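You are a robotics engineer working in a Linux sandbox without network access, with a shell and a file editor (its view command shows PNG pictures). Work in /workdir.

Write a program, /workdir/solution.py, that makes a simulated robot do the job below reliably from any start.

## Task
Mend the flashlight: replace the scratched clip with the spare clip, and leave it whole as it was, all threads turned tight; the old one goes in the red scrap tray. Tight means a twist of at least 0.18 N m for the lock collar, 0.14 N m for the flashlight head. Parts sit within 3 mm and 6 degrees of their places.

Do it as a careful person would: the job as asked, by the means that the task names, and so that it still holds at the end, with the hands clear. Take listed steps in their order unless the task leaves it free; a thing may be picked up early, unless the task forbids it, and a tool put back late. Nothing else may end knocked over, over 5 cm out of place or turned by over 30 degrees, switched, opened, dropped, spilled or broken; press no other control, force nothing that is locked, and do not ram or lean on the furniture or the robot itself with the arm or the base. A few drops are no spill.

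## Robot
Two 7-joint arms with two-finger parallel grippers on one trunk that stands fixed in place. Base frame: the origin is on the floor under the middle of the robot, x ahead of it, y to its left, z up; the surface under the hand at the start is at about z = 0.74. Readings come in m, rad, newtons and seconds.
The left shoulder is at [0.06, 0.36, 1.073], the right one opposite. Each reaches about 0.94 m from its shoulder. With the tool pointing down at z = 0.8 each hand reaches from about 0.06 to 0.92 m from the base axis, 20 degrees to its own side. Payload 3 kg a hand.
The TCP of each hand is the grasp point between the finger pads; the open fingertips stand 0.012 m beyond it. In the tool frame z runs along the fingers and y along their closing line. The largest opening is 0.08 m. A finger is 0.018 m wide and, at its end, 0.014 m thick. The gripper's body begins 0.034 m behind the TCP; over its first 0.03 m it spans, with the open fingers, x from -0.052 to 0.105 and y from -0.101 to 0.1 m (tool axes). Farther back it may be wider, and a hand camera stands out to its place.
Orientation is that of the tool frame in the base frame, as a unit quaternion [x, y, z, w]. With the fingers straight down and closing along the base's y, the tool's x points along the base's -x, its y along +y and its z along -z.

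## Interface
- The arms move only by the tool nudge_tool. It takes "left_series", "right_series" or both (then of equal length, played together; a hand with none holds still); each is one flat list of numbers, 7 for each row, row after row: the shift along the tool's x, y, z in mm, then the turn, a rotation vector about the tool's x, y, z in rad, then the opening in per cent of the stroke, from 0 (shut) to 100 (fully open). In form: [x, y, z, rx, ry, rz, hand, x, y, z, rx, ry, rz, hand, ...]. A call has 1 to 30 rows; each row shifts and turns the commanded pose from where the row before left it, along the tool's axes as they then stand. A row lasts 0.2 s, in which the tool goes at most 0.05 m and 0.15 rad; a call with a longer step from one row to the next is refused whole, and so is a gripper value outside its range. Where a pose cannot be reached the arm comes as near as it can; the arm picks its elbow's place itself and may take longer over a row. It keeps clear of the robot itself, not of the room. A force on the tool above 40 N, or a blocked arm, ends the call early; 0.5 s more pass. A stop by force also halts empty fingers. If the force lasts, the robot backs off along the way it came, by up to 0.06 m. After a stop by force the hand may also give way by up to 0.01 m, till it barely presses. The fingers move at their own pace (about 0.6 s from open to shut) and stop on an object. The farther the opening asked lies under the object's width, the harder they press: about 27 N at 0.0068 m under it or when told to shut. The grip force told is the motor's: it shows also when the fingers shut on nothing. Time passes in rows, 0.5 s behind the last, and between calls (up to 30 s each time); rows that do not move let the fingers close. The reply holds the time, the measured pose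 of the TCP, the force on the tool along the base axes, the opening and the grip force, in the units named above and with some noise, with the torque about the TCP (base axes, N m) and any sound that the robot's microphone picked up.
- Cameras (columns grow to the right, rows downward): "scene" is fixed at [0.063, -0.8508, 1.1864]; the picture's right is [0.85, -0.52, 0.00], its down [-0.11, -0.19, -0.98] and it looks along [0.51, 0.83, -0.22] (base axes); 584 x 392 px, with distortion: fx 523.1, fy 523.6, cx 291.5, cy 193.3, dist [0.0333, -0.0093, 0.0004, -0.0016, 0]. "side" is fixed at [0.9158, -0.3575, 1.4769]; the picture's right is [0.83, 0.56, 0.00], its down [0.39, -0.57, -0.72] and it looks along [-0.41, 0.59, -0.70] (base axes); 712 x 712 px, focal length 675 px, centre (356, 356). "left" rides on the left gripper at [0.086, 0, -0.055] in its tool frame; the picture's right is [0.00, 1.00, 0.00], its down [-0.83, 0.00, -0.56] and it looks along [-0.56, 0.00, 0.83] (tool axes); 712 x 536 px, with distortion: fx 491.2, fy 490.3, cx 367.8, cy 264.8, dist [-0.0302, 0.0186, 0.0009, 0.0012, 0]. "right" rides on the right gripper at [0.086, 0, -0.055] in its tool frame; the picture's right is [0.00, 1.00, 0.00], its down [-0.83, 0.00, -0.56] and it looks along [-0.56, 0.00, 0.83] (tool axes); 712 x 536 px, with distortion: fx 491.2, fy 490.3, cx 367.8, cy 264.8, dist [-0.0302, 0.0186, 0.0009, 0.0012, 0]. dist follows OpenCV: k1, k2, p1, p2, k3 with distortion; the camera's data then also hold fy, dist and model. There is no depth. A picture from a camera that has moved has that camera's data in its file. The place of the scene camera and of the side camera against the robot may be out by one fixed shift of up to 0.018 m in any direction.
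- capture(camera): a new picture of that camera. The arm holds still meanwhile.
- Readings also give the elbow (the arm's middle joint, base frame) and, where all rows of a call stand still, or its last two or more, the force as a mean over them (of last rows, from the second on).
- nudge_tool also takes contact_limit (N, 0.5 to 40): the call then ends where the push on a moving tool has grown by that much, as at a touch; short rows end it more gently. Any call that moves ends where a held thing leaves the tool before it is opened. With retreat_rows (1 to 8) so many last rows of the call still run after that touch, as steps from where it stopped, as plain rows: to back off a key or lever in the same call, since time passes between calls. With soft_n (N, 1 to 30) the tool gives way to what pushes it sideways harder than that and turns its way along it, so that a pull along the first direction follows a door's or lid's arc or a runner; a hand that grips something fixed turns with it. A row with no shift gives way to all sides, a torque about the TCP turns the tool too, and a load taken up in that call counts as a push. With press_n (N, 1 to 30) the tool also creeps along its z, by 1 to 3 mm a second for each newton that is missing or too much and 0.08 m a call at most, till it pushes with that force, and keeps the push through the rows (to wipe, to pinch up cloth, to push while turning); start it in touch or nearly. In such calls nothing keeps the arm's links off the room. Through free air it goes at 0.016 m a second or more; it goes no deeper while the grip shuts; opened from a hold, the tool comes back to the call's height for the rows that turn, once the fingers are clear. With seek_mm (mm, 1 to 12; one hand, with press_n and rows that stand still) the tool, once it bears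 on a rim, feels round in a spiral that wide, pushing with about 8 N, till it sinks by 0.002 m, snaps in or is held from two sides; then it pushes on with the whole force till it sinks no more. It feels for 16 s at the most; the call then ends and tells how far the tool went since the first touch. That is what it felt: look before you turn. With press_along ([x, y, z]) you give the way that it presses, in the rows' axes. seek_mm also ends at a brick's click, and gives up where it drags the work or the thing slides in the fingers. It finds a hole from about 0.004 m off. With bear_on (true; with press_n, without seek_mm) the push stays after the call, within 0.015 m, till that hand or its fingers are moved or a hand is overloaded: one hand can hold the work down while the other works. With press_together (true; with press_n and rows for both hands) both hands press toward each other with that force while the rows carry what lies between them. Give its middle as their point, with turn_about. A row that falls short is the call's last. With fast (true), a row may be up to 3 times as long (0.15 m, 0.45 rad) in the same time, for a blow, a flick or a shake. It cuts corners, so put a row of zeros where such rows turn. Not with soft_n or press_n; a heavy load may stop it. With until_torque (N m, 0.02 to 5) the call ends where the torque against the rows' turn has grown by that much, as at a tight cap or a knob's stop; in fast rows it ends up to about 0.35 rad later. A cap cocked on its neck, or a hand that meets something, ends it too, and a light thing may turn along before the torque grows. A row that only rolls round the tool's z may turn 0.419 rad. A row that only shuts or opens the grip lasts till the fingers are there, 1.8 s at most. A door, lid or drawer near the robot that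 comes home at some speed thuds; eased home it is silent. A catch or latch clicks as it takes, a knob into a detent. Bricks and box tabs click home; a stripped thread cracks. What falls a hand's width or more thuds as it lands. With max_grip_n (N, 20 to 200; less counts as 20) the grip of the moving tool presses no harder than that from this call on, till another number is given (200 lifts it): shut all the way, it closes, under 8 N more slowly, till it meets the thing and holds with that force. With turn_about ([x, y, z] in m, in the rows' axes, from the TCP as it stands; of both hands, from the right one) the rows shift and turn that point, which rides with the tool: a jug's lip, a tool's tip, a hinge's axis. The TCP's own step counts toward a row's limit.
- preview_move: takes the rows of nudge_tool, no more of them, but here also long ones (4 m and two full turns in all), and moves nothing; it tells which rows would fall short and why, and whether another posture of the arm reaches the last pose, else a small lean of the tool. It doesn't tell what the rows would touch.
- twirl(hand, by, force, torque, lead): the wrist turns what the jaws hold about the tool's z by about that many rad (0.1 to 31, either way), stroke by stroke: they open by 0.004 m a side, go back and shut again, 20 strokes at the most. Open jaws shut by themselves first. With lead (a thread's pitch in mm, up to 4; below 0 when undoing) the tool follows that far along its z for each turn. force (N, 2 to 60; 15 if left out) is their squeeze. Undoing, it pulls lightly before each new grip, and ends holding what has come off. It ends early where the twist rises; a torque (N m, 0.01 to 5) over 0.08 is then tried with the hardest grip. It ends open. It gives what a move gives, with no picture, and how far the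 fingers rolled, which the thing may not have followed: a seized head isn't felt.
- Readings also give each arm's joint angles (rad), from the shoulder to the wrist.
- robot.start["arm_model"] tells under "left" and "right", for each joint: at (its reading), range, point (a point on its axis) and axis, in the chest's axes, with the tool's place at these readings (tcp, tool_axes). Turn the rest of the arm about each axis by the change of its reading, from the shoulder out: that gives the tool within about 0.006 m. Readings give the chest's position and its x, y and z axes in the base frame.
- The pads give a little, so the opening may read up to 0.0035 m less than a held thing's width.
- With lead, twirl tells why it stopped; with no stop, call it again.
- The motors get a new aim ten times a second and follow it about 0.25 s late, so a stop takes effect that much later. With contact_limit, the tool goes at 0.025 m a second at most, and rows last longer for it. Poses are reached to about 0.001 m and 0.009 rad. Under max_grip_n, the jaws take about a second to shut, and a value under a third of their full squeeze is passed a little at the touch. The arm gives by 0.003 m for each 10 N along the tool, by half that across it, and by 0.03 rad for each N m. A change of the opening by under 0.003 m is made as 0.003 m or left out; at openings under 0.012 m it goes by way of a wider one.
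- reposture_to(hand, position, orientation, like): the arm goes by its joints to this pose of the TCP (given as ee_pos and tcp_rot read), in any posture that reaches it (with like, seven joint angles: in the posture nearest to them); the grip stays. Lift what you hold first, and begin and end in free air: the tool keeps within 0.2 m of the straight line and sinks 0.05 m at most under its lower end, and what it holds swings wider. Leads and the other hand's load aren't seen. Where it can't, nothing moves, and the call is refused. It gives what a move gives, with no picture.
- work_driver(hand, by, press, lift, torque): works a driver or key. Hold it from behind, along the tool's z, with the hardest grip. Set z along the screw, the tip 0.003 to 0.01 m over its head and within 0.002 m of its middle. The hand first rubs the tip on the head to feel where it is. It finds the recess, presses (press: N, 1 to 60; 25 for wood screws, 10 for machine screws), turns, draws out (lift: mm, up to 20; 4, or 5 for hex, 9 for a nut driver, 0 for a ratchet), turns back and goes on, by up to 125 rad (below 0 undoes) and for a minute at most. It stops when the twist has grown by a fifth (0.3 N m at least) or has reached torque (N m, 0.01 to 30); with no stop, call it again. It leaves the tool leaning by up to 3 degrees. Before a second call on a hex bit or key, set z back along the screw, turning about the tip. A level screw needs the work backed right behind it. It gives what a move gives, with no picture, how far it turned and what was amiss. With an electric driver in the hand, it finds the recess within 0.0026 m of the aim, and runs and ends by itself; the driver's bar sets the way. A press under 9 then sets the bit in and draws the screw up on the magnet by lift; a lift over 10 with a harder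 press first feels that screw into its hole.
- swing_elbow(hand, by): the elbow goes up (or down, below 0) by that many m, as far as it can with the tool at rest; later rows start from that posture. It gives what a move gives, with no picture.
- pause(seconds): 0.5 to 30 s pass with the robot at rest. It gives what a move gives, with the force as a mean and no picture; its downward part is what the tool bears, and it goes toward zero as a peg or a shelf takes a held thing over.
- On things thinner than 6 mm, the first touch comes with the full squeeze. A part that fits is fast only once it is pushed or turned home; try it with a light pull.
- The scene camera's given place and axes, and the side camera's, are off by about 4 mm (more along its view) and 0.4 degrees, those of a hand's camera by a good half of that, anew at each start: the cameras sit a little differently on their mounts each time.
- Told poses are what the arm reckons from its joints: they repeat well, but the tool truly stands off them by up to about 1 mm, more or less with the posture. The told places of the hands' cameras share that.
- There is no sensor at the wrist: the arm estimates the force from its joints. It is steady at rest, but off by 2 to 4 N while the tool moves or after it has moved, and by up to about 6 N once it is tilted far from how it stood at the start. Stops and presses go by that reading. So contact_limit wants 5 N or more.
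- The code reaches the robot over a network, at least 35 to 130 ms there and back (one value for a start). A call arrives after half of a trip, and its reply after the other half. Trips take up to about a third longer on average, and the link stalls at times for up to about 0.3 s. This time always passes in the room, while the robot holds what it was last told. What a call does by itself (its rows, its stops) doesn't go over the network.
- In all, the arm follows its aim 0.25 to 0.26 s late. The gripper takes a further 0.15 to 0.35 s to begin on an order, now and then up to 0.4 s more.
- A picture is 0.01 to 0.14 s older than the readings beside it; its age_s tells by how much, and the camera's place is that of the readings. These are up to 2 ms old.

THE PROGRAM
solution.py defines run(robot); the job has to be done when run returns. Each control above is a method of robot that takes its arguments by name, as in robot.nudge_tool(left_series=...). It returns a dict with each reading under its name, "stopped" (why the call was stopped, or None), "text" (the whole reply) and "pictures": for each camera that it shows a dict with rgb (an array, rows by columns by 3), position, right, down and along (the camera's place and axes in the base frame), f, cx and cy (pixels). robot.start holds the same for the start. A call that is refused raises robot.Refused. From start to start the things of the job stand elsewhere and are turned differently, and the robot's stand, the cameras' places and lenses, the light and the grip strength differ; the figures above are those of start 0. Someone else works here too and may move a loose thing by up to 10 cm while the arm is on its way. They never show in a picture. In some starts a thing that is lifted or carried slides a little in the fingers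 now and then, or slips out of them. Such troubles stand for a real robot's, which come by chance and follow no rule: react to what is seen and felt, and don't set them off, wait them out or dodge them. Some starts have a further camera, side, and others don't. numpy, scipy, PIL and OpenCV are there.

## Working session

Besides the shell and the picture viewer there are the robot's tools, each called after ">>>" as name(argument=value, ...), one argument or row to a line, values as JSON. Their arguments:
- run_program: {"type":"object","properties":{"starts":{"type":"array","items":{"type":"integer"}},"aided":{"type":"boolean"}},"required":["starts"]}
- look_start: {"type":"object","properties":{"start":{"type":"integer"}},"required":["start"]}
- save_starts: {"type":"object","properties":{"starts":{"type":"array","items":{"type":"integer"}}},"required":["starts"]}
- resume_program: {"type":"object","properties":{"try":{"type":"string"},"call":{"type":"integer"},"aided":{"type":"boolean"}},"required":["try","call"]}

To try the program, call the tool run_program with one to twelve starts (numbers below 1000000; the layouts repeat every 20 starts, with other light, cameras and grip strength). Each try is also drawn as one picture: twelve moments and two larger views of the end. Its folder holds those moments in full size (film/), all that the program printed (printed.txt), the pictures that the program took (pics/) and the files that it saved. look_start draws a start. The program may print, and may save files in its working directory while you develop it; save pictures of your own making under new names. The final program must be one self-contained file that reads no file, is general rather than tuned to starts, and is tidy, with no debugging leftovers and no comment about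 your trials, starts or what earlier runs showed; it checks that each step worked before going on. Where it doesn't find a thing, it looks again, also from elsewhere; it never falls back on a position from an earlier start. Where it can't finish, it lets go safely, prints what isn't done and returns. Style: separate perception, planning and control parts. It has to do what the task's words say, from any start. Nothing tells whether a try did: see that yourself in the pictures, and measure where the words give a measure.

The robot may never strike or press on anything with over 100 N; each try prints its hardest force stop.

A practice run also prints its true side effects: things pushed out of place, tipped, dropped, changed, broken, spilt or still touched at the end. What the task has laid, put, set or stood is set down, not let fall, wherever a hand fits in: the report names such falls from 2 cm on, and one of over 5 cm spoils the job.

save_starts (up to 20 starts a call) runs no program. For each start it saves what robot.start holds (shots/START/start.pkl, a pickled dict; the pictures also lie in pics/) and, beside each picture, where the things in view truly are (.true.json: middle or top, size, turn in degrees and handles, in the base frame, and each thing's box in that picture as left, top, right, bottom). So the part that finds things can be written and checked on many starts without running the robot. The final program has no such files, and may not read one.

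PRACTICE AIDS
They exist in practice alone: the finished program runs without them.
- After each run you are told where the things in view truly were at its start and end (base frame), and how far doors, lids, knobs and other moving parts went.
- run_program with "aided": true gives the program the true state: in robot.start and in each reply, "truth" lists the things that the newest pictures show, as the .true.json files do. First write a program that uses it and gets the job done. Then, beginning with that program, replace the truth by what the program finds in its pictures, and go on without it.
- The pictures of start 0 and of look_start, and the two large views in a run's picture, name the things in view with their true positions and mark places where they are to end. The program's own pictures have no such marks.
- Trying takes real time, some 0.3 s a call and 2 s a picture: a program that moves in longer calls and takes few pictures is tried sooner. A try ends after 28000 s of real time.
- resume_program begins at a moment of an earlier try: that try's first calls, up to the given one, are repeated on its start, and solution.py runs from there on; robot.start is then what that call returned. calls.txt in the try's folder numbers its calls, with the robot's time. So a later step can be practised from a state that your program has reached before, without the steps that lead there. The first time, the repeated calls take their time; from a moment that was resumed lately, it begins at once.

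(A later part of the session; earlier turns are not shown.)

```bash
cd /workdir; cat src/40_things.py src/45_scene.py
```

```text
# ======================================================================================
# Perception: finding the things
# ======================================================================================

ON_A_PLANE = np.array([0.005, 0.005, 0.0, 0.0, 0.0, 0.1])
ANY_WAY = np.array([0.004, 0.004, 0.004, 0.15, 0.15, 0.15])
GOOD_FIT = 0.55
SLIDES = [(sunk, swing) for swing in (0, 0.15, -0.15) for sunk in (0, 0.003, 0.006)]


def turned(rest, count, span=2 * np.pi):
    """A resting pose turned to evenly spaced headings."""
    return [upright((0, 0), 0, yaw) @ rest for yaw in np.arange(count) * span / count]


def unhidden(view, hidden_by):
    """Mask of the pixels that neither the fingers nor the given (shape, pose) pairs cover."""
    mask = view.open_view
    for shape, where in hidden_by:
        mask = mask * (1 - paint(view, apply(where, shape.faces), 0, mask.shape, 1))
    return mask


def silhouette(view, shape, where, margin):
    """Mask of a shape in a window round it, and the window's corner."""
    faces = apply(where, shape.faces)
    pixels = view.project(faces).reshape(-1, 2)
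    corner = np.floor(pixels.min(0)).astype(int) - margin
    window = np.minimum(np.ceil(pixels.max(0)).astype(int) + margin - corner, view.size)
    return paint(view, faces, corner, window[::-1], 1), corner


def cut_out(image, corner, shape):
    shift = np.float32([[1, 0, -corner[0]], [0, 1, -corner[1]]])
    return cv2.warpAffine(image, shift, shape[::-1], flags=cv2.INTER_NEAREST)


def match(view, evidence, shape, where, search):
    """Slide a shape over the picture by up to search metres: its best pose and score (up to 1)."""
    middle = apply(where, shape.points.mean(0))
    scale = view.scale(middle)
    rim, search = int(0.003 * scale) + 2, int(search * scale) + 2
    body, corner = silhouette(view, shape, where, rim)
    if body.sum() < 20:
        return where, 0.0
    halo = cv2.dilate(body, np.ones((2 * rim + 1,) * 2)) - body
    template = (body / body.sum() - halo / max(halo.sum(), 1)).astype(np.float32)
    window = cut_out(evidence, corner - search, tuple(np.add(body.shape, 2 * search)))
    _, score, _, best = cv2.minMaxLoc(cv2.matchTemplate(window, template, cv2.TM_CCORR))
    pixel = view.project(middle)
    shift = view.on_plane(pixel + best - search, middle[2]) - view.on_plane(pixel, middle[2])
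    return shifted(where, shift), score


def candidates(view, shape, rests, hidden_by=(), expected=None):
    """For each patch of a shape's colour, the resting pose that explains it best; the best first.

    Patches can run together, so the pose where the thing is expected is tried as well.
    """
    evidence = (view.colours[shape.colour] - 0.5) * unhidden(view, hidden_by)
    _, _, stats, centres = cv2.connectedComponentsWithStats((evidence > 0).astype(np.uint8))
    size = np.ptp(shape.points, axis=0).max()
    found = [] if expected is None else [match(view, evidence, shape, expected, 0.008)]
    for (_, _, width, height, area), centre in zip(stats[1:], centres[1:]):
        if area < 40:
            continue
        middles = [apply(rest, shape.points.mean(0)) for rest in rests]
        guesses = [shifted(rest, view.on_plane(centre, middle[2]) - middle)
                   for rest, middle in zip(rests, middles)]
        if not 0.15 < area / max(silhouette(view, shape, guesses[0], 1)[0].sum(), 1) < 5:
            continue
        search = max(size / 3, max(width, height) / view.scale(guesses[0][:3, 3]) - size / 2)
        where, score = max((match(view, evidence, shape, guess, min(search, 0.05)) for guess in guesses),
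                           key=lambda result: result[1])
        foot = view.project([(*where[:2, 3], BENCH)])
        if view.sample(view.paper, foot)[0] < 0.5:
            found.append((where, score))
    return sorted((result for result in found if result[1] > 0.25), key=lambda result: -result[1])


def sightings_of(view, shape, rests, hidden_by=(), expected=None, least_score=0.0, cores=()):
    """Poses of what looks like a shape in one of the given resting poses; the best first.

    cores are shapes that stand in its hole.
    """
    for guess, score in candidates(view, shape, rests, hidden_by, expected)[:5]:
        reach = np.clip(0.003 * view.scale(guess[:3, 3]), 6, 14)
        covers = [*hidden_by, *((core, guess) for core in cores)]
        where, support = fit_pose([view], [shape], guess, ON_A_PLANE, covers, reach)
        if score > least_score and support > GOOD_FIT:
            yield where


def crossing(views, points):
    """Where the sight lines from two cameras through two points come nearest, and how near."""
    eyes = np.array([view.camera[:3, 3] for view in views])
    rays = np.subtract(points, eyes)
    shares = np.linalg.lstsq(rays.T * (1, -1), eyes[1] - eyes[0], rcond=None)[0]
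    ends = eyes + shares[:, None] * rays
    return ends.mean(0), distance(*ends)


def locate(views, part, near):
    """From two pictures: the pose of a part that lies any way up near a point, and its support."""
    guesses = []
    for rotation, shape in part.rests:
        evidence = [(view.colours[shape.colour] - 0.5) * view.open_view for view in views]
        middle = shape.points.mean(0)
        for rest in turned(pose(rotation=rotation), 1 if part.is_round and rotation[2, 2] ** 2 > 0.5 else 24):
            guess = shifted(rest, near - apply(rest, middle))
            found, scores = zip(*(match(view, image, shape, guess, 0.035) for view, image in zip(views, evidence)))
            point, miss = crossing(views, [apply(where, middle) for where in found])
            guesses.append((sum(scores) - 30 * miss, shifted(guess, point - near)))
    best = [guess for _, guess in sorted(guesses, key=lambda guess: -guess[0])[:12]]
    for guess in best[:6]:
        lying = raised(guess, BENCH - part.underside(guess))
        best.append(fit_pose(views, part.details, lying, ON_A_PLANE, reach=20)[0])
    return max((fit_pose(views, part.details, guess, ANY_WAY) for guess in best), key=lambda fit: fit[1])


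def lies_in_tray(view, tray, hidden_by):
    """Whether something that is not red lies in the tray."""
    pixels = view.project(apply(tray, box(range(-50, 51), range(-40, 41), (14,))).reshape(101, 81, 3))
    seen = view.sample(cv2.erode(unhidden(view, hidden_by), np.ones((7, 7))), pixels) > 0.5
    redness = view.sample(view.tones[0].astype(np.float32), pixels)[seen]
    return seen.any() and np.sum(redness < 0.5 * np.median(redness)) > 200


def has_wooden_core(view, where, height):
    """Tells the spare clip, which shows the peg in its middle, from the top with its reflector."""
    core = apply(where, box((-5, 0, 5), (-5, 0, 5), (height / MM,)))
    return view.sample(view.colours["wood"], view.project(core)).mean() > 0.6


def find_fixture(view):
    """Pose of the blue fixture that has a flashlight standing in it, or None."""
    for guess, _ in candidates(view, FIXTURE, turned(upright((0, 0), BENCH), 12, np.pi))[:3]:
        where, support = fit_pose([view], [FIXTURE], guess, ON_A_PLANE, [(FLASHLIGHT, guess)], reach=8)
        _, crowned = fit_pose([view], [BEZEL], raised(where, 0.123), ON_A_PLANE, reach=8)
        if min(support, crowned) > GOOD_FIT:
            return where
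    return None


def bench_points(centre, radius, step):
    offsets = np.mgrid[-radius:radius:step, -radius:radius:step].reshape(2, -1).T
    offsets = offsets[np.linalg.norm(offsets, axis=1) < radius]
    return np.column_stack([centre[:2] + offsets, np.full(len(offsets), BENCH)])


def find_card(view, around):
    """Pose of the leaning instruction card's lower edge, with x pointing behind it, or None."""
    points = bench_points(around, 0.4, 0.005)
    white = view.sample(view.paper * view.colours["white"], view.project(points))
    points = points[(white > 0.5) & (points[:, 0] > around[0]), :2]
    if len(points) < 200:
        return None
    edges = []
    for yaw in np.radians(np.arange(-45, 46, 2)):
        depths = (points - around[:2]) @ direction(yaw)
        front = np.percentile(depths, 0.5)
        edges.append((np.sum(depths < front + 0.015), yaw, front))
    _, yaw, front = max(edges)
    return upright(around[:2] + front * direction(yaw), BENCH, yaw)


def is_bare(view, xy, radius, hidden_by=(), least_seen=0.95):
    """Whether nothing but wood shows on a round patch of the bench, of which enough is in sight."""
    pixels = view.project(bench_points(np.asarray(xy), radius, 0.004))
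    seen = view.sample(cv2.erode(unhidden(view, hidden_by), np.ones((25, 25))), pixels) > 0.5
    foreign = view.sample(view.colours["wood"], pixels) < 0.3
    return seen.mean() >= least_seen and np.mean(seen & foreign) < 0.03


def best_heading(views, shape, guesses, hidden_by):
    """The heading, near one of the guessed poses, that suits a shape best; and its support."""
    results = []
    for guess in guesses:
        def place(numbers, guess=guess):
            return moved(guess, (0, 0, 0, 0, 0, 0.2 * numbers[0]))

        numbers, support = adjust([(view, shape, place, hidden_by) for view in views], 1, 12)
        results.append((part_yaw(place(numbers)), support))
    return max(results, key=lambda result: result[1])


def fit_grasp(view, shapes, grasp):
    """The tool's pose in the frame of a held part, and its support.

    The part may have sunk between the pads, and swung about the line that joins them.
    """
    spread = np.array([0.0007, 0.0004, 0.002, 0.01, 0.06, 0.03])
    pads = view.tool @ pose((0, 0, 0.008))
    down = pads[:3, :3].T @ -UP
    best, most = grasp, 0.0
    for sunk, swing in SLIDES:
        def place(numbers, start=np.r_[sunk * down, 0, swing, 0]):
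            return pads @ moved(np.eye(4), start + numbers * spread) @ inverse(pads) @ view.tool @ inverse(grasp)

        numbers, support = adjust([(view, shape, place, ()) for shape in shapes], 6, 12)
        if support > most + 0.03:
            best, most = inverse(place(numbers)) @ view.tool, support
        if most > 0.9:
            break
    return best, most


def went_along(before, after, points, hidden_by):
    """Whether surface points moved with the camera between two pictures, rather than standing still."""
    mask = cv2.erode(unhidden(before, hidden_by), np.ones((9, 9)))
    carried, standing = before.project(points), after.project(points)
    seen = np.minimum(before.sample(mask, carried), before.sample(mask, standing)) > 0.5
    colours = before.sample(before.rgb, carried)
    changes = [np.abs(after.sample(after.rgb, pixels) - colours)[seen].sum() for pixels in (carried, standing)]
    return changes[0] < changes[1]


def calibrate(views, fixture, crown, crown_pose):
    """How a hand's camera sits on its mount, from pictures of the flashlight taken all round.

    crown is the shape uppermost on the barrel. Returns the change to the mount, the poses of the
    fixture and the crown, and the support.
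    """
    spread = np.r_[np.array([3, 3, 4, 5, 5, 5, 5, 5, 30, 5, 5]), [0.2] * 3 * len(views)] * MM

    def unpack(numbers):
        values = numbers * spread
        (x, y, yaw, crown_x, crown_y), jitter = values[6:11], values[11:].reshape(-1, 3)
        return (moved(np.eye(4), values[:6]), moved(fixture, (x, y, 0, 0, 0, yaw)),
                shifted(crown_pose, (crown_x, crown_y, 0)), jitter)

    def placer(index, which):
        def place(numbers):
            change, *poses, jitter = unpack(numbers)
            camera = views[index].camera
            return camera @ inverse(camera @ change) @ shifted(poses[which], jitter[index])
        return place

    sightings = []
    for index, view in enumerate(views):
        sightings += [(view, FIXTURE_TOP, placer(index, 0), [(FLASHLIGHT, fixture)]),
                      (view, crown, placer(index, 1), ())]
    numbers, support = adjust(sightings, len(spread), 24)
    return (*unpack(numbers)[:3], support)
def resting(shape, rotation, height):
    """Pose in which a turned shape rests on a level surface, centred over the origin."""
    points = shape.faces.reshape(-1, 3) @ rotation.T
    middle = (points.min(0) + points.max(0)) / 2
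    return pose((-middle[0], -middle[1], height - points[:, 2].min()), rotation)


class Scene:
    """What is known of the things on the bench."""

    def __init__(self):
        self.top = Part(
            "top", look=BEZEL, body=TOP, details=(BEZEL_RIM, HEAD, TOP),
            rests=[(LEVEL, BEZEL), (ON_ITS_SIDE, COLLAR), (UPSIDE_DOWN, COLLAR)],
            width=0.040, seat=BENCH + 0.123, tips=0.0207)
        self.lanyard = Part(
            "lanyard ring", look=LANYARD, body=LANYARD, details=(LANYARD,), rests=[(LEVEL, LANYARD)],
            width=0.033, seat=BENCH + 0.117, tips=0.0004,
            yaws=(90, 62, 118, -90, -62, -118))
        self.grip = Part(
            "grip ring", look=GRIP, body=GRIP, details=(GRIP,), rests=[(LEVEL, GRIP)],
            width=0.042, seat=BENCH + 0.109, tips=0.0)
        self.old = Part(
            "scratched clip", look=OLD_CLIP, body=CLIP, details=(OLD_CLIP, CLIP),
            rests=[(rest, OLD_CLIP) for rest in CLIP_RESTS],
            width=0.034, seat=BENCH + 0.105, tips=-0.0075, yaws=(0, 15, -15), leans=(20, 30))
        self.spare = Part(
            "spare clip", look=SPARE_CLIP, body=CLIP, details=(SPARE_CLIP, CLIP),
            rests=[(rest, SPARE_CLIP) for rest in CLIP_RESTS],
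            width=0.034, seat=BENCH + 0.105, tips=-0.006,
            yaws=(0, 15, -15, 30, -30, 180, 160, -160), leans=(0, 6, 12, 18, 25, -12, -25), place="peg")
        self.parts = [self.top, self.lanyard, self.grip, self.old, self.spare]
        self.fixture = self.axis = self.tray = self.peg = self.card = self.overview = None

    def stack(self, without=None):
        return [part for part in self.parts if part.place == "flashlight" and part is not without]

    def covers(self, wanted=None):
        """What may hide a thing in a picture, as (shape, pose) pairs."""
        covers = [(part.body, part.where) for part in self.parts
                  if part is not wanted and part.place in ("hand", "flashlight")]
        return covers + [(BARREL, upright(self.axis, BENCH))]

    def covers_on_barrel(self, part):
        """What stands above a seated part."""
        neck = column((12.2, part.height / MM), (12.2, (NECK_TOP - part.seat) / MM))
        above = [(other.body, other.where) for other in self.stack() if other.seat > part.seat]
        return above + [(Shape(None, neck), part.seated(self.axis))]

    def set_axis(self, xy):
        self.axis = np.array(xy[:2])
        for part in self.stack():
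            before = part.seated(self.axis) if part.where is None else part.where
            part.where = upright(self.axis, before[2, 3], part_yaw(before))

    def crown(self):
        """The shape uppermost on the barrel, and its pose."""
        if self.top.place == "flashlight":
            return BEZEL, self.top.where
        return BORE, upright(self.axis, NECK_TOP)

    def summit(self):
        crown, where = self.crown()
        return apply(where, (0, 0, crown.points[:, 2].max()))

    def measure_axis(self, view):
        """The barrel has some play in its socket, so its upper end is measured anew each time."""
        held = [(part.body, part.where) for part in self.parts if part.place == "hand"]
        crown, guess = self.crown()
        where, support = fit_pose([view], [crown], guess, (0.003, 0.003, 0, 0, 0, 0), held, reach=14)
        if support > GOOD_FIT:
            self.set_axis(where[:, 3])
        return support > GOOD_FIT

    def measure_whole(self, views):
        """From pictures all round the closed flashlight: how high the top is, and where eye and clip point."""
        top, clip = self.top, self.stack()[-1]
        where, crowned = fit_pose(views, [BEZEL], top.where, (0.002, 0.002, 0.003, 0, 0, 0))
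        if crowned < GOOD_FIT:
            return False
        self.set_axis(where[:, 3])
        guesses = [upright(self.axis, self.lanyard.seat, yaw) for yaw in np.arange(12) * np.pi / 6]
        eye, support = best_heading(views, EYE, guesses, self.covers_on_barrel(self.lanyard))
        if support < 0.4:
            return False
        guess = upright(self.axis, clip.seat, eye) if clip is self.old else clip.where
        facing = max(views, key=lambda view: (self.axis - view.camera[:2, 3]) @ guess[:2, 0])
        leg, support = best_heading([facing], OLD_LEG if clip is self.old else SPARE_LEG, [guess],
                                    self.covers_on_barrel(clip))
        top.where = upright(self.axis, where[2, 3])
        self.lanyard.where = upright(self.axis, self.lanyard.seat, eye)
        clip.where = upright(self.axis, clip.seat, leg) if support > 0.45 else guess
        return True

    def note_homes(self):
        """The parts are to end the way they sit now."""
        self.lanyard.home_yaw = part_yaw(self.lanyard.where)
        self.old.home_yaw = self.spare.home_yaw = self.grip.home_yaw = part_yaw(self.old.where)
        for part in self.stack():
            part.where = part.seated(self.axis)

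    def measure_seated(self, view, part):
        """Measure the uppermost part on the barrel; tells whether it is seen there."""
        if not self.measure_axis(view):
            return False
        if part is self.top:
            return True
        best, most = None, 0.38
        for turn in (0, 0.22, -0.22, 0.44, -0.44):
            where, support = fit_pose([view], part.details, moved(part.where, (0, 0, 0, 0, 0, turn)),
                                      (0.0004, 0.0004, 0.002, 0, 0, 0.1), self.covers_on_barrel(part))
            if support > most + 0.05:
                best, most = where, support
            if most > 0.7 or part.is_round:
                break
        if best is not None:
            part.where = best if abs(best[2, 3] - part.seat) > 0.002 else upright(best[:, 3], part.seat, part_yaw(best))
        return best is not None

    def barrel_stayed(self, before, after, held):
        """From pictures before and after a small lift: whether the barrel kept its place."""
        toward = heading(before.camera[:2, 3] - self.axis)
        points = []
        for height in np.arange(BENCH + 0.06, NECK_TOP + 0.003, 0.0005):
            rings = [part for part in self.stack(held) if 0 <= height - part.seat < part.height]
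            radius = rings[0].width / 2 if rings else 0.015 if height < self.old.seat else 0.012
            points += [(*(self.axis + radius * direction(toward + turn)), height) for turn in np.arange(-6, 7) / 6]
        covers = [(held.body, held.where)]
        return not went_along(before, after, np.array(points), covers)

    def find_on_bench(self, view, part):
        rests = turned(upright((0, 0), BENCH), 1 if part.is_round else 24)
        expected = upright(part.where[:, 3], BENCH, part_yaw(part.where))
        for where in sightings_of(view, part.look, rests, self.covers(part), expected, 0.42 * (part is self.top)):
            if part is not self.top or not has_wooden_core(view, where, 0.038):
                part.where = upright(where[:, 3], BENCH, part_yaw(part.where if part.is_round else where))
                return True
        return False

    def find_on_peg(self, view):
        rests = [upright((0, 0), PEG_SEAT)]
        expected = None if self.peg is None else raised(self.peg, PEG_SEAT - BENCH)
        for where in sightings_of(view, SPARE_RING, rests, self.covers(), expected, cores=[PEG_TIP]):
            if has_wooden_core(view, where, 0.007):
                self.peg = upright(where[:, 3], BENCH, 0 if self.peg is None else part_yaw(self.peg))
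                self.spare.where = raised(self.peg, PEG_SEAT - BENCH)
                self.measure_leg(view)
                return True
        return False

    def measure_leg(self, view):
        """Which way the spare clip points on its peg; tells whether that is now known exactly.

        The leg is shiny: it stands out well only when seen from the front.
        """
        xy = self.peg[:2, 3]
        facing = heading(xy - view.camera[:2, 3])
        guesses = [upright(xy, PEG_SEAT, facing + turn) for turn in np.radians(range(-70, 71, 20))]
        yaw, support = best_heading([view], SPARE_LEG, guesses, [(PEG_HEAD, guesses[0])])
        if support > 0.38:
            self.peg, self.spare.where = upright(xy, BENCH, yaw), upright(xy, PEG_SEAT, yaw)
        return support > 0.6 and abs(wrap(yaw - facing)) < 0.6

    def find_part(self, view, part):
        """Look for a loose part anywhere in a picture; tells whether it was found."""
        return self.find_on_peg(view) if part.place == "peg" else self.find_on_bench(view, part)

    def find_on_barrel(self, view, part):
        """Whether a lost part has fallen straight down onto its seat."""
        height = part.seat + (THREAD_LENGTH if part is self.top else 0)
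        part.place, part.where = "flashlight", upright(self.axis, height, part_yaw(part.where))
        if not self.measure_seated(view, part):
            part.place = "lost"
        return part.place == "flashlight"

    def suspects(self, view, part):
        """Points on the bench where something looks like a lost part, any way up; the likeliest first."""
        covers = self.covers() + [(other.body, other.where) for other in self.parts
                                  if other.place in ("bench", "tray", "peg")]
        found = []
        for rotation, shape in part.rests:
            rests = turned(resting(part.body, rotation, BENCH), 18)
            found += [(score, apply(where, shape.points.mean(0)))
                      for where, score in candidates(view, shape, rests, covers)]
        points = []
        for _, point in sorted(found, key=lambda result: -result[0]):
            if distance(point[:2], self.axis) < 0.4 and all(distance(point, other) > 0.04 for other in points):
                points.append(point)
        return points

    def find_fallen(self, views, part, near):
        """Whether two pictures show a lost part near a point."""
        where, support = locate(views, part, near)
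        lowest = part.underside(where)
        points = apply(where, part.body.points)
        in_barrel = (np.linalg.norm(points[:, :2] - self.axis, axis=1) < 0.009) & (points[:, 2] < NECK_TOP - 0.003)
        if support < GOOD_FIT or lowest < BENCH - 0.005 or in_barrel.any():
            return False
        if tilt(where) < 0.1 and lowest < BENCH + 0.002:
            part.place, part.where = "bench", upright(where[:, 3], BENCH, part_yaw(where))
        else:
            part.place, part.where = "astray", where
        return True

    def find_tray(self, view):
        rests = turned(upright((0, 0), BENCH), 18, np.pi)
        where = next(sightings_of(view, TRAY, rests, self.covers()), None)
        if where is None and self.tray is not None:
            where, support = fit_pose([view], [TRAY], self.tray, ON_A_PLANE, self.covers())
            where = where if support > GOOD_FIT else None
        if where is not None:
            self.tray = where
        return where is not None

    def update(self, view):
        """Take in a picture from high up; returns the loose things that it shows."""
        self.overview = view
        card = find_card(view, self.fixture[:3, 3])
        if card is not None:
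            self.card = card
        seen = [part for part in self.parts if part.place in ("peg", "bench") and self.find_part(view, part)]
        return seen + ([TRAY] if self.find_tray(view) else [])
```

```bash
cd /workdir; cat src/50_plan.py src/60_arm.py
```

```text
# ======================================================================================
# Planning
# ======================================================================================

WRIST_RANGE = (-3.55, 1.95)
FINGERTIP = 0.0123
FINGER_ROOM = 0.007
HOVER = 0.045
CARD_LEAN = np.radians(28)
MOST_LEAN = np.radians(60)
MOST_LEAN_AT_NECK = np.radians(31)
SHOVE = 0.06
FLATS = range(15, 360, 30)  # the grip ring has twelve; taken by its corners, it turns in the fingers


class Block:
    """A box with round upright corners, standing on its origin, that the hand keeps clear of."""

    def __init__(self, where, half_x, half_y, height, corner=0.0):
        self.into = inverse(where @ pose(height / 2 * UP))
        self.half = np.array([half_x - corner, half_y - corner, height / 2])
        self.corner = corner

    def distance(self, points):
        beyond = np.abs(apply(self.into, points)) - self.half
        x, y, z = np.maximum(beyond, 0).T
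        across = np.hypot(x, y) + np.minimum(beyond[:, :2].max(1), 0) - self.corner
        return np.min(np.hypot(np.maximum(across, 0), z) + np.minimum(np.maximum(across, beyond[:, 2]), 0))


def post(xy, radius, top):
    return Block(upright(xy, BENCH), radius, radius, top - BENCH, radius)


def post_round(points):
    middle = (points.min(0) + points.max(0)) / 2
    return post(middle, np.linalg.norm((points - middle)[:, :2], axis=1).max(), points[:, 2].max())


def obstacles(scene, without=()):
    """Blocks round all known things; without names parts, or places whose post is left out."""
    blocks = [Block(scene.fixture, 0.032, 0.032, 0.026), Block(scene.fixture, 0.012, 0.054, 0.008)]
    if "flashlight" not in without:
        blocks += [post(scene.axis, 0.02, BENCH + 0.105), post(scene.axis, 0.013, NECK_TOP)]
        blocks += [post(scene.axis, 0.022, part.seat + part.height) for part in scene.stack()]
    if scene.peg is not None:
        blocks.append(Block(scene.peg, 0.03, 0.03, 0.01))
        if "peg" not in without:
            blocks.append(post(scene.peg[:, 3], 0.02, PEG_SEAT + 0.007))
    if scene.tray is not None:
        for side in (-1, 1):
            blocks += [Block(scene.tray @ pose((0.059 * side, 0, 0)), 0.008, 0.045, 0.025),
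                       Block(scene.tray @ pose((0, 0.049 * side, 0)), 0.055, 0.008, 0.025)]
    if scene.card is not None:
        leaning = scene.card @ pose(rotation=rotation_about((0, CARD_LEAN, 0))) @ pose((0.05, 0, 0))
        blocks.append(Block(leaning, 0.05, 0.45, 0.31))
    return blocks + [post_round(apply(part.where, part.body.points)) for part in scene.parts
                     if part.place in ("bench", "tray", "astray") and part not in without]


def surroundings(scene):
    """All that a travelling hand keeps clear of, the bench included."""
    return obstacles(scene) + [Block(upright(scene.axis, BENCH - 0.1), 1.0, 1.0, 0.1)]


HAND_BODY = np.vstack([
    box(np.linspace(-31, 31, 5), np.linspace(-101, 101, 15), [-34, -56, -78, -100]),
    box([-42], np.linspace(-60, 60, 9), [-34, -56, -78, -100]),
    box(np.linspace(-52, 105, 12), np.linspace(-30, 30, 5), [-34, -56, -78]),
    box([-60, 50], np.linspace(-45, 45, 7), np.linspace(-95, -260, 10)),
])


def hand_points(gap, load=None, grasp=None):
    """Points on the outside of the hand, and of what it holds, in the tool frame."""
    half = gap / 2 / MM
    points = [HAND_BODY]
    for z, outside in ((FINGERTIP / MM, 14), (5, 16), (-2, 17), (-9, 18), (-17, 21), (-25, 25)):
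        points.append(box([-9, -3, 3, 9], np.outer((-1, 1), (half, half + 7, half + outside)).ravel(), [z]))
    if load is not None:
        points.append(apply(inverse(grasp), load.body.points[::7]))
    return np.vstack(points)


def clearance(tool, points, blocks):
    placed = apply(tool, points)
    return min(block.distance(placed) for block in blocks)


def wrist_roll(arm, tool):
    """About what the arm's last joint reads at this pose of the tool."""
    middle = np.mean(WRIST_RANGE)
    return middle + wrap(arm.handedness * (tool_yaw(tool) - heading(tool[:3, 3] - arm.shoulder)) - middle)


def yaw_for_roll(arm, xy, roll):
    return heading(np.subtract(xy[:2], arm.shoulder[:2])) + arm.handedness * roll


def stretch(arm, tool):
    """Distance from the shoulder to the middle of the wrist."""
    flange = tool[:3, 3] - 0.207 * tool[:3, 2] - arm.shoulder
    axial = flange @ tool[:3, 2]
    return np.hypot(axial, np.linalg.norm(flange - axial * tool[:3, 2]) - 0.088)


def viewpoint(arm, tool, point, blocks):
    """A pose to look at a point from, swung toward the shoulder and raised as far as is needed."""
    axis = np.r_[direction(heading(point - arm.shoulder) - np.pi / 2), 0]
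    for _ in range(60):
        if stretch(arm, tool) > 0.69:
            tool = swung(tool, point, 0.02 * axis)
        elif clearance(tool, hand_points(arm.gap), blocks) < 0.016:
            tool = raised(tool, 0.005)
        else:
            return tool
    raise Trouble("the hand finds no place to look from")


def clears_bench(tool, points):
    """Whether the hand keeps off the bench; its fingertips may just touch."""
    return (lean_of(tool) < MOST_LEAN and apply(tool, HAND_BODY)[:, 2].min() > BENCH + 0.004
            and apply(tool, points)[:, 2].min() > BENCH - 0.002)


def effort(arm, tool, points, blocks):
    """0 for a pose that is easy and roomy, more near any limit, infinite beyond one."""
    if not clears_bench(tool, points):
        return np.inf
    if any(distance(tool[:2, 3], missed[:2, 3]) < 0.03 and turn_between(tool, missed) < 0.15
           for missed in arm.missed):
        return np.inf
    reach = max(stretch(arm, tool), stretch(arm, raised(tool, 0.08)))
    slant = ramp(lean_of(tool), 0.45, MOST_LEAN)
    roll = wrist_roll(arm, tool)
    spare_roll = min(roll - WRIST_RANGE[0], WRIST_RANGE[1] - roll) - 0.25 * slant
    if reach > 0.711 or spare_roll < 0.12:
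        return np.inf
    room = clearance(tool, points, blocks)
    if room < 0.001:
        return np.inf
    return (4 * ramp(reach, 0.685, 0.711) ** 2 + 2 * ramp(spare_roll, 0.5, 0.1)
            + 5 * ramp(room, 0.02, 0) ** 2 + 2 * slant)


def path_between(arm, start, end, step, turn):
    """Poses along a straight line; the tool rolls the way round that the wrist allows."""
    normal = np.cross(start[:3, 2], end[:3, 2])
    lean = normal / np.sinc(np.arctan2(np.linalg.norm(normal), start[:3, 2] @ end[:3, 2]) / np.pi)
    roll = arm.handedness * (wrist_roll(arm, start) - wrist_roll(arm, end))
    roll += wrap(heading(end[:3, 0] @ rotation_about(lean) @ start[:3, :3]) - roll)
    shift = end[:3, 3] - start[:3, 3]
    rows = max(np.linalg.norm(shift) / step, np.hypot(roll, np.linalg.norm(lean)) / turn)
    return [moved(start, share * np.r_[shift, lean]) @ upright((0, 0), 0, share * roll)
            for share in spaced(0, rows + 1e-9, 1) / (rows + 1e-9)]


def route(arm, end, points, blocks):
    """Waypoints that take the hand to a pose over whatever stands in the way."""
    start = arm.tool
    for height in np.arange(min(start[2, 3], end[2, 3]), 1.15, 0.01):
        first, last = (raised(tool, max(height - tool[2, 3], 0)) for tool in (start, end))
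        path = [first] + path_between(arm, first, last, 0.015, 0.15)
        if all(clearance(tool, points, blocks) > 0.014 for tool in path):
            return [first, last, end]
    raise Trouble("there is no free way for the hand")


def holding_angles(part):
    """Headings and leans of the hand, in a part's frame, that can hold it; each with how little it is liked."""
    yaws = np.radians(FLATS if part.is_round else part.yaws)
    if tilt(part.where) > 0.2:
        if tilt(part.where) < np.pi - 0.2:
            yaws = heading(part.where[2, :3]) + np.array([0, np.pi])
        return [(yaw, lean, 0.0) for yaw in yaws for lean in np.radians(range(-180, 180, 5))]
    leans = [(lean, 0.05 * abs(lean - part.leans[0])) for lean in part.leans]
    if part.place in ("bench", "astray"):
        leans += [(lean, 4.0) for lean in (20, -20, -35)]
    return [(yaw, np.radians(lean), dislike + (0 if part.is_round else 0.15 * rank))
            for rank, yaw in enumerate(yaws) for lean, dislike in leans]


def tips_at(point, yaw, lean):
    """Pose of the tool whose fingertips reach down to a point."""
    height = FINGERTIP * np.cos(lean) + 0.009 * abs(np.sin(lean))
    return tool_pose(point + np.r_[-0.004 * np.sin(lean) * direction(yaw), height], yaw, lean)


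def grasps(part):
    """Poses of the tool in a part's frame that can hold it, with dislikes."""
    for yaw, lean, dislike in holding_angles(part):
        grasp = tips_at(part.tips * UP, yaw, lean)
        if apply(inverse(grasp), part.body.points)[:, 2].min() > -0.03:
            yield grasp, dislike


def set_downs(part, grasp, level):
    """Poses over the origin in which a held part can be let go on a level surface, with dislikes.

    The hand leans to bring the part as near as it can to the way it should lie.
    """
    wanted = part.rests[0][0][2]
    up = wanted @ grasp[:3, :3]
    points = hand_points(part.width + 2 * FINGER_ROOM)
    options = []
    for lean in spaced(0, np.arctan2(-up[0], -up[2]), 0.09):
        where = resting(part.body, (tool_pose((0, 0, 0), 0, lean) @ inverse(grasp))[:3, :3], level)
        if clears_bench(where @ grasp, points):
            options.append((where, 16 * np.arccos(min(where[2, :3] @ wanted, 1)) ** 2))
    return sorted(options, key=lambda option: option[1])[:6]


def best_place(arm, scene, part, grasp, goal, options, least=np.inf):
    """Of (pose, dislike) options for a held part, the pose that suits the arm best, and its cost."""
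    points = hand_points(part.width + 2 * FINGER_ROOM, part, grasp)
    blocks = obstacles(scene, (part, goal))
    best = None
    for where, dislike in sorted(options, key=lambda option: option[1]):
        if dislike < least:
            cost = dislike + effort(arm, where @ grasp, points, blocks)
            if cost < least:
                best, least = where, cost
    return best, np.inf if best is None else least


def tray_places(scene, part, grasp):
    spots = [(0, 0, 0), (0.012, 0, 0), (-0.012, 0, 0), (0, 0.008, 0), (0, -0.008, 0), (0, 0, 0.015)]
    return [(shifted(rest, (scene.tray @ pose(spot))[:3, 3] - BENCH * UP),
             dislike + 20 * np.hypot(*spot[:2]) + 500 * spot[2])
            for lying, dislike in set_downs(part, grasp, TRAY_FLOOR) for rest in turned(lying, 24) for spot in spots]


def flashlight_places(scene, part, grasp):
    seat = part.seated(scene.axis)
    if lean_of(grasp) > MOST_LEAN_AT_NECK:
        return []
    if part is scene.top:
        return [(seat @ spin, 0.0) for spin in turned(np.eye(4), 24)]
    return [(moved(seat, (0, 0, 0, 0, 0, THREAD_DRAG)), 0.0)]


def bench_places(scene, part, grasp, taken=()):
    """Free places on the bench, away from everything that the hand still has to get at."""
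    others = [other.where[:2, 3] for other in scene.parts if other.place == "bench" and other is not part]
    stations = [thing[:2, 3] for thing in (scene.tray, scene.peg) if thing is not None]
    rests = [(rest, dislike) for lying, dislike in set_downs(part, grasp, BENCH) for rest in turned(lying, 18)]
    options = []
    for radius in (0.11, 0.135, 0.16):
        for angle in np.radians(range(0, 360, 15)):
            xy = scene.axis + radius * direction(angle)
            nearest = min((distance(xy, other) for other in [*others, *taken]), default=1.0)
            if nearest > 0.065 and is_bare(scene.overview, xy, 0.035):
                crowding = 6 * radius + ramp(nearest, 0.1, 0.065)
                crowding += sum(2 * ramp(distance(xy, station), 0.2, 0.1) for station in stations)
                options += [(shifted(rest, (*xy, 0)), dislike + crowding) for rest, dislike in rests]
    return options


PLACES = {"tray": tray_places, "flashlight": flashlight_places, "bench": bench_places}


def plan_pick(arms, scene, part, goal):
    """The arm and the grasp that suit both where a part lies and where it is to go, or None.

    If no grasp takes it straight to its goal, it goes by way of the bench.
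    """
    points = hand_points(part.width + 2 * FINGER_ROOM)
    blocks = obstacles(scene, (part, part.place))
    options = []
    for grasp, dislike in grasps(part):
        tool = part.where @ grasp
        for rank, arm in enumerate(arms):
            swing = abs(wrist_roll(arm, tool) - wrist_roll(arm, arm.tool))
            options.append((1.5 * rank + dislike + 0.1 * swing + effort(arm, tool, points, blocks), arm, grasp))
    options.sort(key=lambda option: option[0])
    best, least = None, np.inf
    for stop in (goal, "bench"):
        for cost, arm, grasp in options:
            if cost >= least:
                break
            if stop == "bench":
                cost += min((dislike for _, dislike in set_downs(part, grasp, BENCH)), default=np.inf)
            else:
                cost += best_place(arm, scene, part, grasp, stop, PLACES[stop](scene, part, grasp), least - cost)[1]
            if cost < least:
                best, least = (arm, grasp), cost
        if best is not None:
            break
    return best


def awkwardness(arms, point, blocks):
    """How hard it is to get at a point on the bench: few headings suit the hand, or it is far."""
    tools = [tips_at(point, yaw, lean) for yaw in np.arange(12) * np.pi / 6 for lean in (0, -0.5)]
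    barred = [all(effort(arm, tool, hand_points(0.05), blocks) == np.inf for arm in arms) for tool in tools]
    return 30 * np.mean(barred) + 50 * min(distance(arm.shoulder, point) for arm in arms)


def plan_shove(arms, scene, part):
    """The arm, and the poses between which its shut fingers push a part toward more room."""
    body = apply(part.where, part.body.points[::7])
    level = max(body[:, 2].min(), body[:, 2].max() - 0.03, BENCH) + 0.001
    upper = body[body[:, 2] > level]
    middle = np.r_[upper[:, :2].mean(0), level]
    points, blocks, itself = hand_points(0), obstacles(scene, (part,)), [post_round(upper)]
    ways = []
    for angle in np.radians(range(0, 360, 20)):
        way = np.r_[direction(angle), 0]
        rooms = [clearance(pose(step * way), body, blocks) for step in np.linspace(0, SHOVE, 5)]
        spot = middle + SHOVE * way
        if min(rooms) >= min(rooms[0], 0.003) and is_bare(scene.overview, spot[:2] + 0.01 * way[:2], 0.025, (), 0.5):
            ways.append((awkwardness(arms, spot, blocks), angle, way))
    best, least = None, np.inf
    for dislike, angle, way in sorted(ways):
        for turn, lean in product(np.arange(12) * np.pi / 6, (0, 0.35, -0.35, -0.6)):
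            if dislike >= least:
                break
            start = tips_at(middle, angle + turn, lean)
            while clearance(start, points, itself) < 0.003:
                start = shifted(start, -0.003 * way)
            path = [shifted(start, step * way) for step in (0, SHOVE / 2, SHOVE)]
            for rank, arm in enumerate(arms):
                cost = dislike + 1.5 * rank + 2 * abs(np.sin(2 * turn)) + 100 * distance(start[:2, 3], middle[:2])
                cost += max(effort(arm, tool, points, blocks) for tool in path)
                if cost < least:
                    best, least = (arm, start, path[-1]), cost
    if best is None:
        raise Trouble(f"no hand can get at the {part.name}")
    return best
# ======================================================================================
# Control: one arm
# ======================================================================================

CAMERA_MOUNT = pose((0.086, 0, -0.055), rotation_about((0, -0.5971, 0)) @ rotation_about(np.pi / 2 * UP))
FULL_OPENING = 0.08
ROW_TIME = 0.2
TOUCH = 6.0
SINKING_SPEED = 0.09
STILL = np.zeros(6)


class Arm:
    """Moves one hand and keeps its readings."""

    def __init__(self, robot, side):
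        self.robot, self.side = robot, side
        self.reading = robot.start
        chest = pose(robot.start["chest position"], np.transpose(robot.start["chest axes"]))
        self.shoulder = apply(chest, robot.start["arm_model"][side]["point"][0])
        self.handedness = 1 if side == "left" else -1
        self.mount, self.calibrated = CAMERA_MOUNT, False
        self.opening = self.gap
        self.missed = []  # poses that turned out to be beyond the arm

    @property
    def tool(self):
        rotation = Rotation.from_quat(self.reading[f"{self.side}_tcp_rot"]).as_matrix()
        return pose(self.reading[f"{self.side}_ee_pos"], rotation)

    @property
    def gap(self):
        return self.reading[f"{self.side}_finger_gap"]

    @property
    def twist(self):
        """The torque on the tool about the vertical; positive against tightening."""
        return self.reading[f"{self.side}_ft_torque"][2]

    def play(self, steps, **options):
        """Play rows of shift and turn along the tool's axes; tells why they were stopped, if so."""
        hand = np.clip(100 * self.opening / FULL_OPENING, 0, 100)
        for first in range(0, len(steps), 30):
            series = [float(value) for step in steps[first:first + 30]
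                      for value in (*np.divide(step[:3], MM), *step[3:], hand)]
            self.reading = self.robot.nudge_tool(**{f"{self.side}_series": series}, **options)
            if self.reading["stopped"]:
                break
        return self.reading["stopped"]

    def follow(self, path, rests=0, **options):
        """Go from where the tool stands through a list of closely spaced poses."""
        reached, steps = self.tool, []
        for target in path:
            change = inverse(reached) @ target
            steps.append(np.r_[change[:3, 3].round(4), rotation_vector(change).round(3)])
            reached = reached @ moved(np.eye(4), steps[-1])
        return self.play(steps + [STILL] * rests, **options)

    def go(self, *waypoints, speed=0.15):
        """Move through waypoints in free air and come to rest."""
        path = []
        for start, end in zip([self.tool, *waypoints], waypoints):
            pace = min(speed, SINKING_SPEED) if end[2, 3] < min(start[2, 3] - 0.005, 1.0) else speed
            path += path_between(self, start, end, pace * ROW_TIME, 0.13)
        stopped = self.follow(path, rests=2)
        if stopped:
            raise Trouble(f"the {self.side} arm was stopped: {stopped}")
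        if distance(self.tool[:3, 3], waypoints[-1][:3, 3]) > 0.015 or turn_between(self.tool, waypoints[-1]) > 0.15:
            self.missed.append(waypoints[-1])
            raise Trouble(f"the {self.side} arm fell short of its aim")

    def line_up(self, aim):
        """Come to rest just above a pose.

        The arm stops up to a millimetre off, and corrects that only in the course of a longer move.
        """
        for height in (0.003, 0.006) * 4:
            self.go(raised(aim, height))
            if distance(self.tool[:2, 3], aim[:2, 3]) < 0.0005:
                return

    def lift(self, height, speed=0.05):
        self.go(raised(self.tool, height), speed=speed)

    def retreat(self):
        """Rise a little, as far as the arm gets."""
        self.follow([raised(self.tool, height) for height in spaced(0, 0.06, 0.01)], rests=2)

    def lower(self, depth, creep=0.0):
        """Go straight down, the last stretch at a creep, until something is felt; tells whether it was."""
        depths = [*spaced(0, depth - creep, 0.005), *(spaced(depth - creep, depth, 0.002) if creep else ())]
        return bool(self.follow([raised(self.tool, -step) for step in depths], contact_limit=TOUCH))

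    def roll(self, angle, advance=0.0, **options):
        """Turn about the tool's axis, clockwise from above, and advance along it."""
        path = [self.tool @ upright((0, 0), advance * turn / angle, turn) for turn in spaced(0, angle, 0.4)]
        return self.follow(path, **options)

    def set_fingers(self, opening, **options):
        self.opening = opening
        self.play([STILL], **options)

    def look(self):
        picture = self.robot.capture(camera=self.side)["pictures"][self.side]
        tool = pose(self.tool[:3, 3], told_camera(picture)[:3, :3] @ CAMERA_MOUNT[:3, :3].T)
        return View(picture, tool @ self.mount, tool, self.gap)
```

```bash
cd /workdir; head -300 src/70_job.py
```

```text
# ======================================================================================
# Control: the job
# ======================================================================================

MOST_TROUBLES = 8
MOST_ACTIONS = 24
STROKE_ROLLS = (-2.4, 0.74)
TIGHT_TWIST = 0.3
LEAST_TWIST = 0.22
NECK_AIMS = ((0, 0), (0.0012, 0), (-0.0012, 0), (0, 0.001), (0, -0.001))
FIRST_STATIONS = ((0, 0.57, 0.04), (0, 0.57, 0.35), (1, 0.57, -0.3), (1, 0.38, -0.1), (0, 0.38, 0.25))
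SURVEY_STATIONS = ((-0.09, -0.03, 0), (-0.07, -0.2, 0), (-0.07, 0.12, 0), (-0.2, -0.03, 0),
                   (0, -0.16, 60), (0, 0.1, -60))


class Job:
    """Carries the parts about, checking each step and trying it again where it failed."""

    def __init__(self, robot):
        self.scene = Scene()
        self.arms = [Arm(robot, "left"), Arm(robot, "right")]
        self.arm = self.held = self.grasp = None
        self.sidestep = 0.0  # turns close looks, so that what failed is seen from elsewhere

    # ---- Moving and looking ----

    def travel(self, target):
        if self.scene.fixture is None:
            waypoints = [raised(self.arm.tool, max(1.05 - self.arm.tool[2, 3], 0)), target]
        else:
            points = hand_points(self.arm.gap, self.held, self.grasp)
            waypoints = route(self.arm, target, points, surroundings(self.scene))
        self.arm.go(*waypoints, speed=0.12 if self.held else 0.2)

    def stand_aside(self):
        self.travel(tool_pose((0.4, 0.42 * self.arm.handedness, 1.12)))

    def use(self, arm):
        if arm is not self.arm:
            self.stand_aside()
            self.arm = arm
        if self.scene.fixture is not None and not arm.calibrated:
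            self.calibrate()

    def look(self):
        view = self.arm.look()
        if self.held:
            self.held.where = view.tool @ inverse(self.grasp)
        return view

    def look_down_on(self, point, yaw, height=0.055, lean=0.0):
        roll = np.clip(wrist_roll(self.arm, tool_pose(point, yaw)), WRIST_RANGE[0] + 0.1, WRIST_RANGE[1] - 0.1)
        tool = tool_pose(point + height * UP, yaw_for_roll(self.arm, point, roll), lean)
        self.travel(viewpoint(self.arm, tool, point, surroundings(self.scene)))
        return self.look()

    def look_round(self, rise=0.0):
        """Pictures of the flashlight from four sides."""
        summit = self.scene.summit()
        return [self.look_down_on(summit, yaw_for_roll(self.arm, summit, roll), height + rise)
                for roll, height in ((1.2, 0.07), (0, 0.035), (-1.2, 0.07), (-2.4, 0.035))]

    def overviews(self):
        """Pictures of the bench from high up, from one place after another."""
        for x, y, yaw in SURVEY_STATIONS:
            point = np.r_[self.scene.axis + (x, y), BENCH]
            yield self.look_down_on(point, np.radians(yaw), 0.375, -0.25)

    def find_flashlight(self):
        self.arm = self.arms[1]
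        for index, x, y in FIRST_STATIONS:
            self.use(self.arms[index])
            self.travel(tool_pose((x, y, 1.12), 0, -0.25))
            view = self.look()
            fixture = find_fixture(view)
            if fixture is not None:
                self.scene.fixture = fixture
                self.scene.set_axis(fixture[:, 3])
                self.scene.update(view)
                self.arms.sort(key=lambda arm: distance(arm.shoulder, fixture[:3, 3]))
                self.use(self.arms[0])
                return
        raise Trouble("the flashlight was not found")

    def calibrate(self):
        """Look at the flashlight from all round, to learn how the camera sits on the hand."""
        arm, scene = self.arm, self.scene
        for rise in (0.0, 0.02, 0.04):
            views = self.look_round(rise)
            crown, crown_pose = scene.crown()
            change, fixture, crown_pose, support = calibrate(views, scene.fixture, crown, crown_pose)
            if support > 0.65:
                arm.mount = arm.mount @ change
                for view in views:
                    view.camera = view.camera @ change
                scene.fixture = fixture
                scene.set_axis(crown_pose[:, 3])
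                arm.calibrated = any(other.calibrated for other in self.arms)
                if not arm.calibrated and scene.measure_whole(views):
                    scene.note_homes()
                    arm.calibrated = True
                if arm.calibrated:
                    return
        raise Trouble("the flashlight could not be measured")

    def survey(self, *wanted):
        """Look over the bench from high up, from further places until all that is wanted is seen."""
        missing = set(wanted)
        for view in self.overviews():
            missing -= set(self.scene.update(view))
            if not missing:
                return
        for part in missing - {TRAY}:
            self.lose(part)
        raise Trouble("the tray is not seen")

    def lose(self, part):
        part.place = "lost"
        raise Trouble(f"the {part.name} is not seen where it should be")

    def inspect(self, part, yaw):
        """Measure a part from close by, where it is believed to be."""
        scene = self.scene
        if part.place == "flashlight":
            if not scene.measure_seated(self.look_down_on(scene.summit(), yaw), part):
                self.lose(part)
            return
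        summit = apply(part.where, part.body.points)[:, 2].max()
        for turn in (0, 0, 0.9, 0, -1.8, 0):
            view = self.look_down_on(np.array([*part.where[:2, 3], summit]), yaw + turn + self.sidestep)
            if not scene.find_part(view, part):
                self.lose(part)
            if part.place != "peg" or scene.measure_leg(view):
                return
            yaw = part_yaw(part.where)
        raise Trouble("the leg of the spare clip is not seen")

    def look_closely(self, part, point):
        """Whether a lost part lies near a point; seen from two sides, where the barrel is not in the way."""
        reachable = [arm for arm in (self.arm, *self.arms) if distance(arm.shoulder[:2], point[:2]) < 0.86]
        if not reachable:
            return False
        self.use(reachable[0])
        roll = wrist_roll(self.arm, tool_pose(point, heading(self.scene.axis - point[:2])))
        yaws = [yaw_for_roll(self.arm, point, np.clip(roll, -2.2, 0.6) + self.sidestep + turn)
                for turn in (-0.75, 0.75)]
        return self.scene.find_fallen([self.look_down_on(point, yaw, 0.075) for yaw in yaws], part, point)

    def search(self, part):
        """Find a lost part: in the tray, on the barrel, on the peg, or wherever something looks like it."""
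        scene = self.scene
        if part is scene.old and self.tray_is_filled():
            part.place, part.where = "tray", scene.tray @ resting(part.body, part.rests[0][0], TRAY_FLOOR - BENCH)
            return
        neck = np.r_[scene.axis, NECK_TOP]
        if scene.find_on_barrel(self.look_down_on(neck, part.home_yaw, 0.08), part):
            return
        tried = []
        for view in self.overviews():
            scene.update(view)
            if part is scene.spare and scene.find_on_peg(view):
                part.place = "peg"
                return
            for point in [*scene.suspects(view, part)[:3], neck]:
                if all(distance(point, other) > 0.015 for other in tried):
                    tried.append(point)
                    if self.look_closely(part, point):
                        return
        raise Trouble(f"the {part.name} is nowhere to be seen")

    # ---- Taking ----

    def holds(self, part):
        return abs(self.arm.gap - part.width) < 0.004

    def close_on(self, part, grasp, **options):
        """Come down round a part and shut the fingers on it; returns the grasp as it turned out."""
        arm, target = self.arm, part.where @ grasp
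        arm.opening = part.width + 2 * FINGER_ROOM
        self.travel(raised(target, HOVER))
        if arm.lower(arm.tool[2, 3] - target[2, 3] - 0.003):
            raise Trouble(f"the fingers met something on their way to the {part.name}")
        for rise in (0, 0.0007, 0.0014, 0.0021):
            if rise:  # the fingertips caught on the wider ring underneath
                arm.set_fingers(part.width + 2 * FINGER_ROOM)
                arm.go(raised(target, rise + 0.003))
            arm.go(raised(target, rise))
            arm.set_fingers(0, **options)
            if arm.gap < part.width + 0.0015:
                break
        if not self.holds(part):
            raise Trouble(f"the fingers did not close on the {part.name}")
        in_hand = inverse(arm.tool) @ part.where
        return inverse(shifted(in_hand, (0, -in_hand[1, 3], 0)))

    def take(self, part, goal):
        scene = self.scene
        self.survey(*([part] if part.place in ("peg", "bench") else []), *([TRAY] if goal == "tray" else []))
        if part is scene.top and part.place == "flashlight":
            return self.unscrew()
        for _ in range(3):
            arms = sorted(self.arms, key=lambda arm: arm is not self.arm)
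            pick = plan_pick(arms, scene, part, goal)
            if pick is None:
                return self.shove(part, arms)
            arm, grasp = pick
            self.use(arm)
            if part.place == "astray":
                break
            expected = part.where
            self.inspect(part, part_yaw(expected) if part.place == "peg" else tool_yaw(expected @ grasp))
            if distance(part.where[:3, 3], expected[:3, 3]) < 0.01 and turn_between(part.where, expected) < 0.15:
                break
        else:
            raise Trouble(f"the {part.name} keeps changing its place")
        grasp = self.close_on(part, grasp, max_grip_n=200)
        if part.place == "flashlight" and not self.comes_off(part):
            part.tips += 0.0005
            raise Trouble(f"the barrel rises with the {part.name}")
        clear = {"flashlight": NECK_TOP, "peg": PEG_SEAT + 0.007}.get(part.place, part.where[2, 3]) + 0.012
        self.held, self.grasp, part.place = part, grasp, "hand"
        arm.lift(clear - (arm.tool @ inverse(grasp))[2, 3])

    def shove(self, part, arms):
        """Push a part that lies too awkwardly to be taken; it has to be looked for afterwards."""
        if part.place not in ("bench", "astray"):
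            raise Trouble(f"no hand can take the {part.name}")
        arm, start, end = plan_shove(arms, self.scene, part)
        self.use(arm)
        arm.set_fingers(0)
        self.travel(raised(start, HOVER))
        if arm.lower(arm.tool[2, 3] - start[2, 3]):
            raise Trouble(f"the fingers met something beside the {part.name}")
        arm.follow(path_between(arm, arm.tool, end, 0.005, 0.1), contact_limit=2 * TOUCH)
        part.place = "lost"
        arm.retreat()
        arm.set_fingers(part.width + 2 * FINGER_ROOM)

    def comes_off(self, part):
        """Lift a part a little; if the loose barrel rises with it, set both down again."""
        before = self.look()
        self.arm.lift(0.008, speed=0.02)
        free = self.scene.barrel_stayed(before, self.look(), part)
        if not free:
            self.arm.lift(-0.008, speed=0.02)
        return free

    # ---- Putting ----

    def check_load(self):
        """Make sure that the part is still held, and see how it now sits in the fingers."""
        part = self.held
        if not self.holds(part):
            raise Trouble(f"the {part.name} slipped out")
        view = self.look()
        grasp, support = fit_grasp(view, part.details, self.grasp)
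        if support > GOOD_FIT:
            self.grasp = grasp
            part.where = view.tool @ inverse(grasp)
        return view

    def set_down(self, where, short):
        """Lower the held part toward its place; tells whether it got there, or no more than short above."""
        arm, part, target = self.arm, self.held, where @ self.grasp
        touched = arm.lower(arm.tool[2, 3] - target[2, 3] + 0.006, creep=0.012)
        if not self.holds(part):
            raise Trouble(f"the {part.name} slipped out")
        if not touched and tilt(where) < 0.1:
            raise Trouble(f"nothing bears the {part.name}")
        return arm.tool[2, 3] - target[2, 3] < short

    def let_go(self, place):
        arm, part = self.arm, self.held
        part.where, part.place = arm.tool @ inverse(self.grasp), place
        self.held = None
        arm.set_fingers(arm.gap + 2 * FINGER_ROOM)
        arm.lift(HOVER, speed=0.08)

    def choose_place(self, goal, options):
        where, _ = best_place(self.arm, self.scene, self.held, self.grasp, goal, options)
        if where is None:
            raise Trouble(f"the hand finds no way to put the {self.held.name} on the {goal}")
        return where

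    def hover_over(self, where, height):
        """Carry the held part over a place; returns a picture from there, or None if the part shifted."""
        grasp = self.grasp
        self.travel(raised(where @ grasp, height))
        view = self.check_load()
        return view if turn_between(grasp, self.grasp) < 0.08 else None

    def put_on_bench(self, part):
        """A part that cannot be set down level will topple, and has to be looked for afterwards."""
        taken = []
        for _ in range(5):
            where = self.choose_place("bench", bench_places(self.scene, part, self.grasp, taken))
            view = self.hover_over(where, 0.06)
            if view is None:
                continue
            if is_bare(view, where[:2, 3], 0.028, self.scene.covers(), least_seen=0):
```

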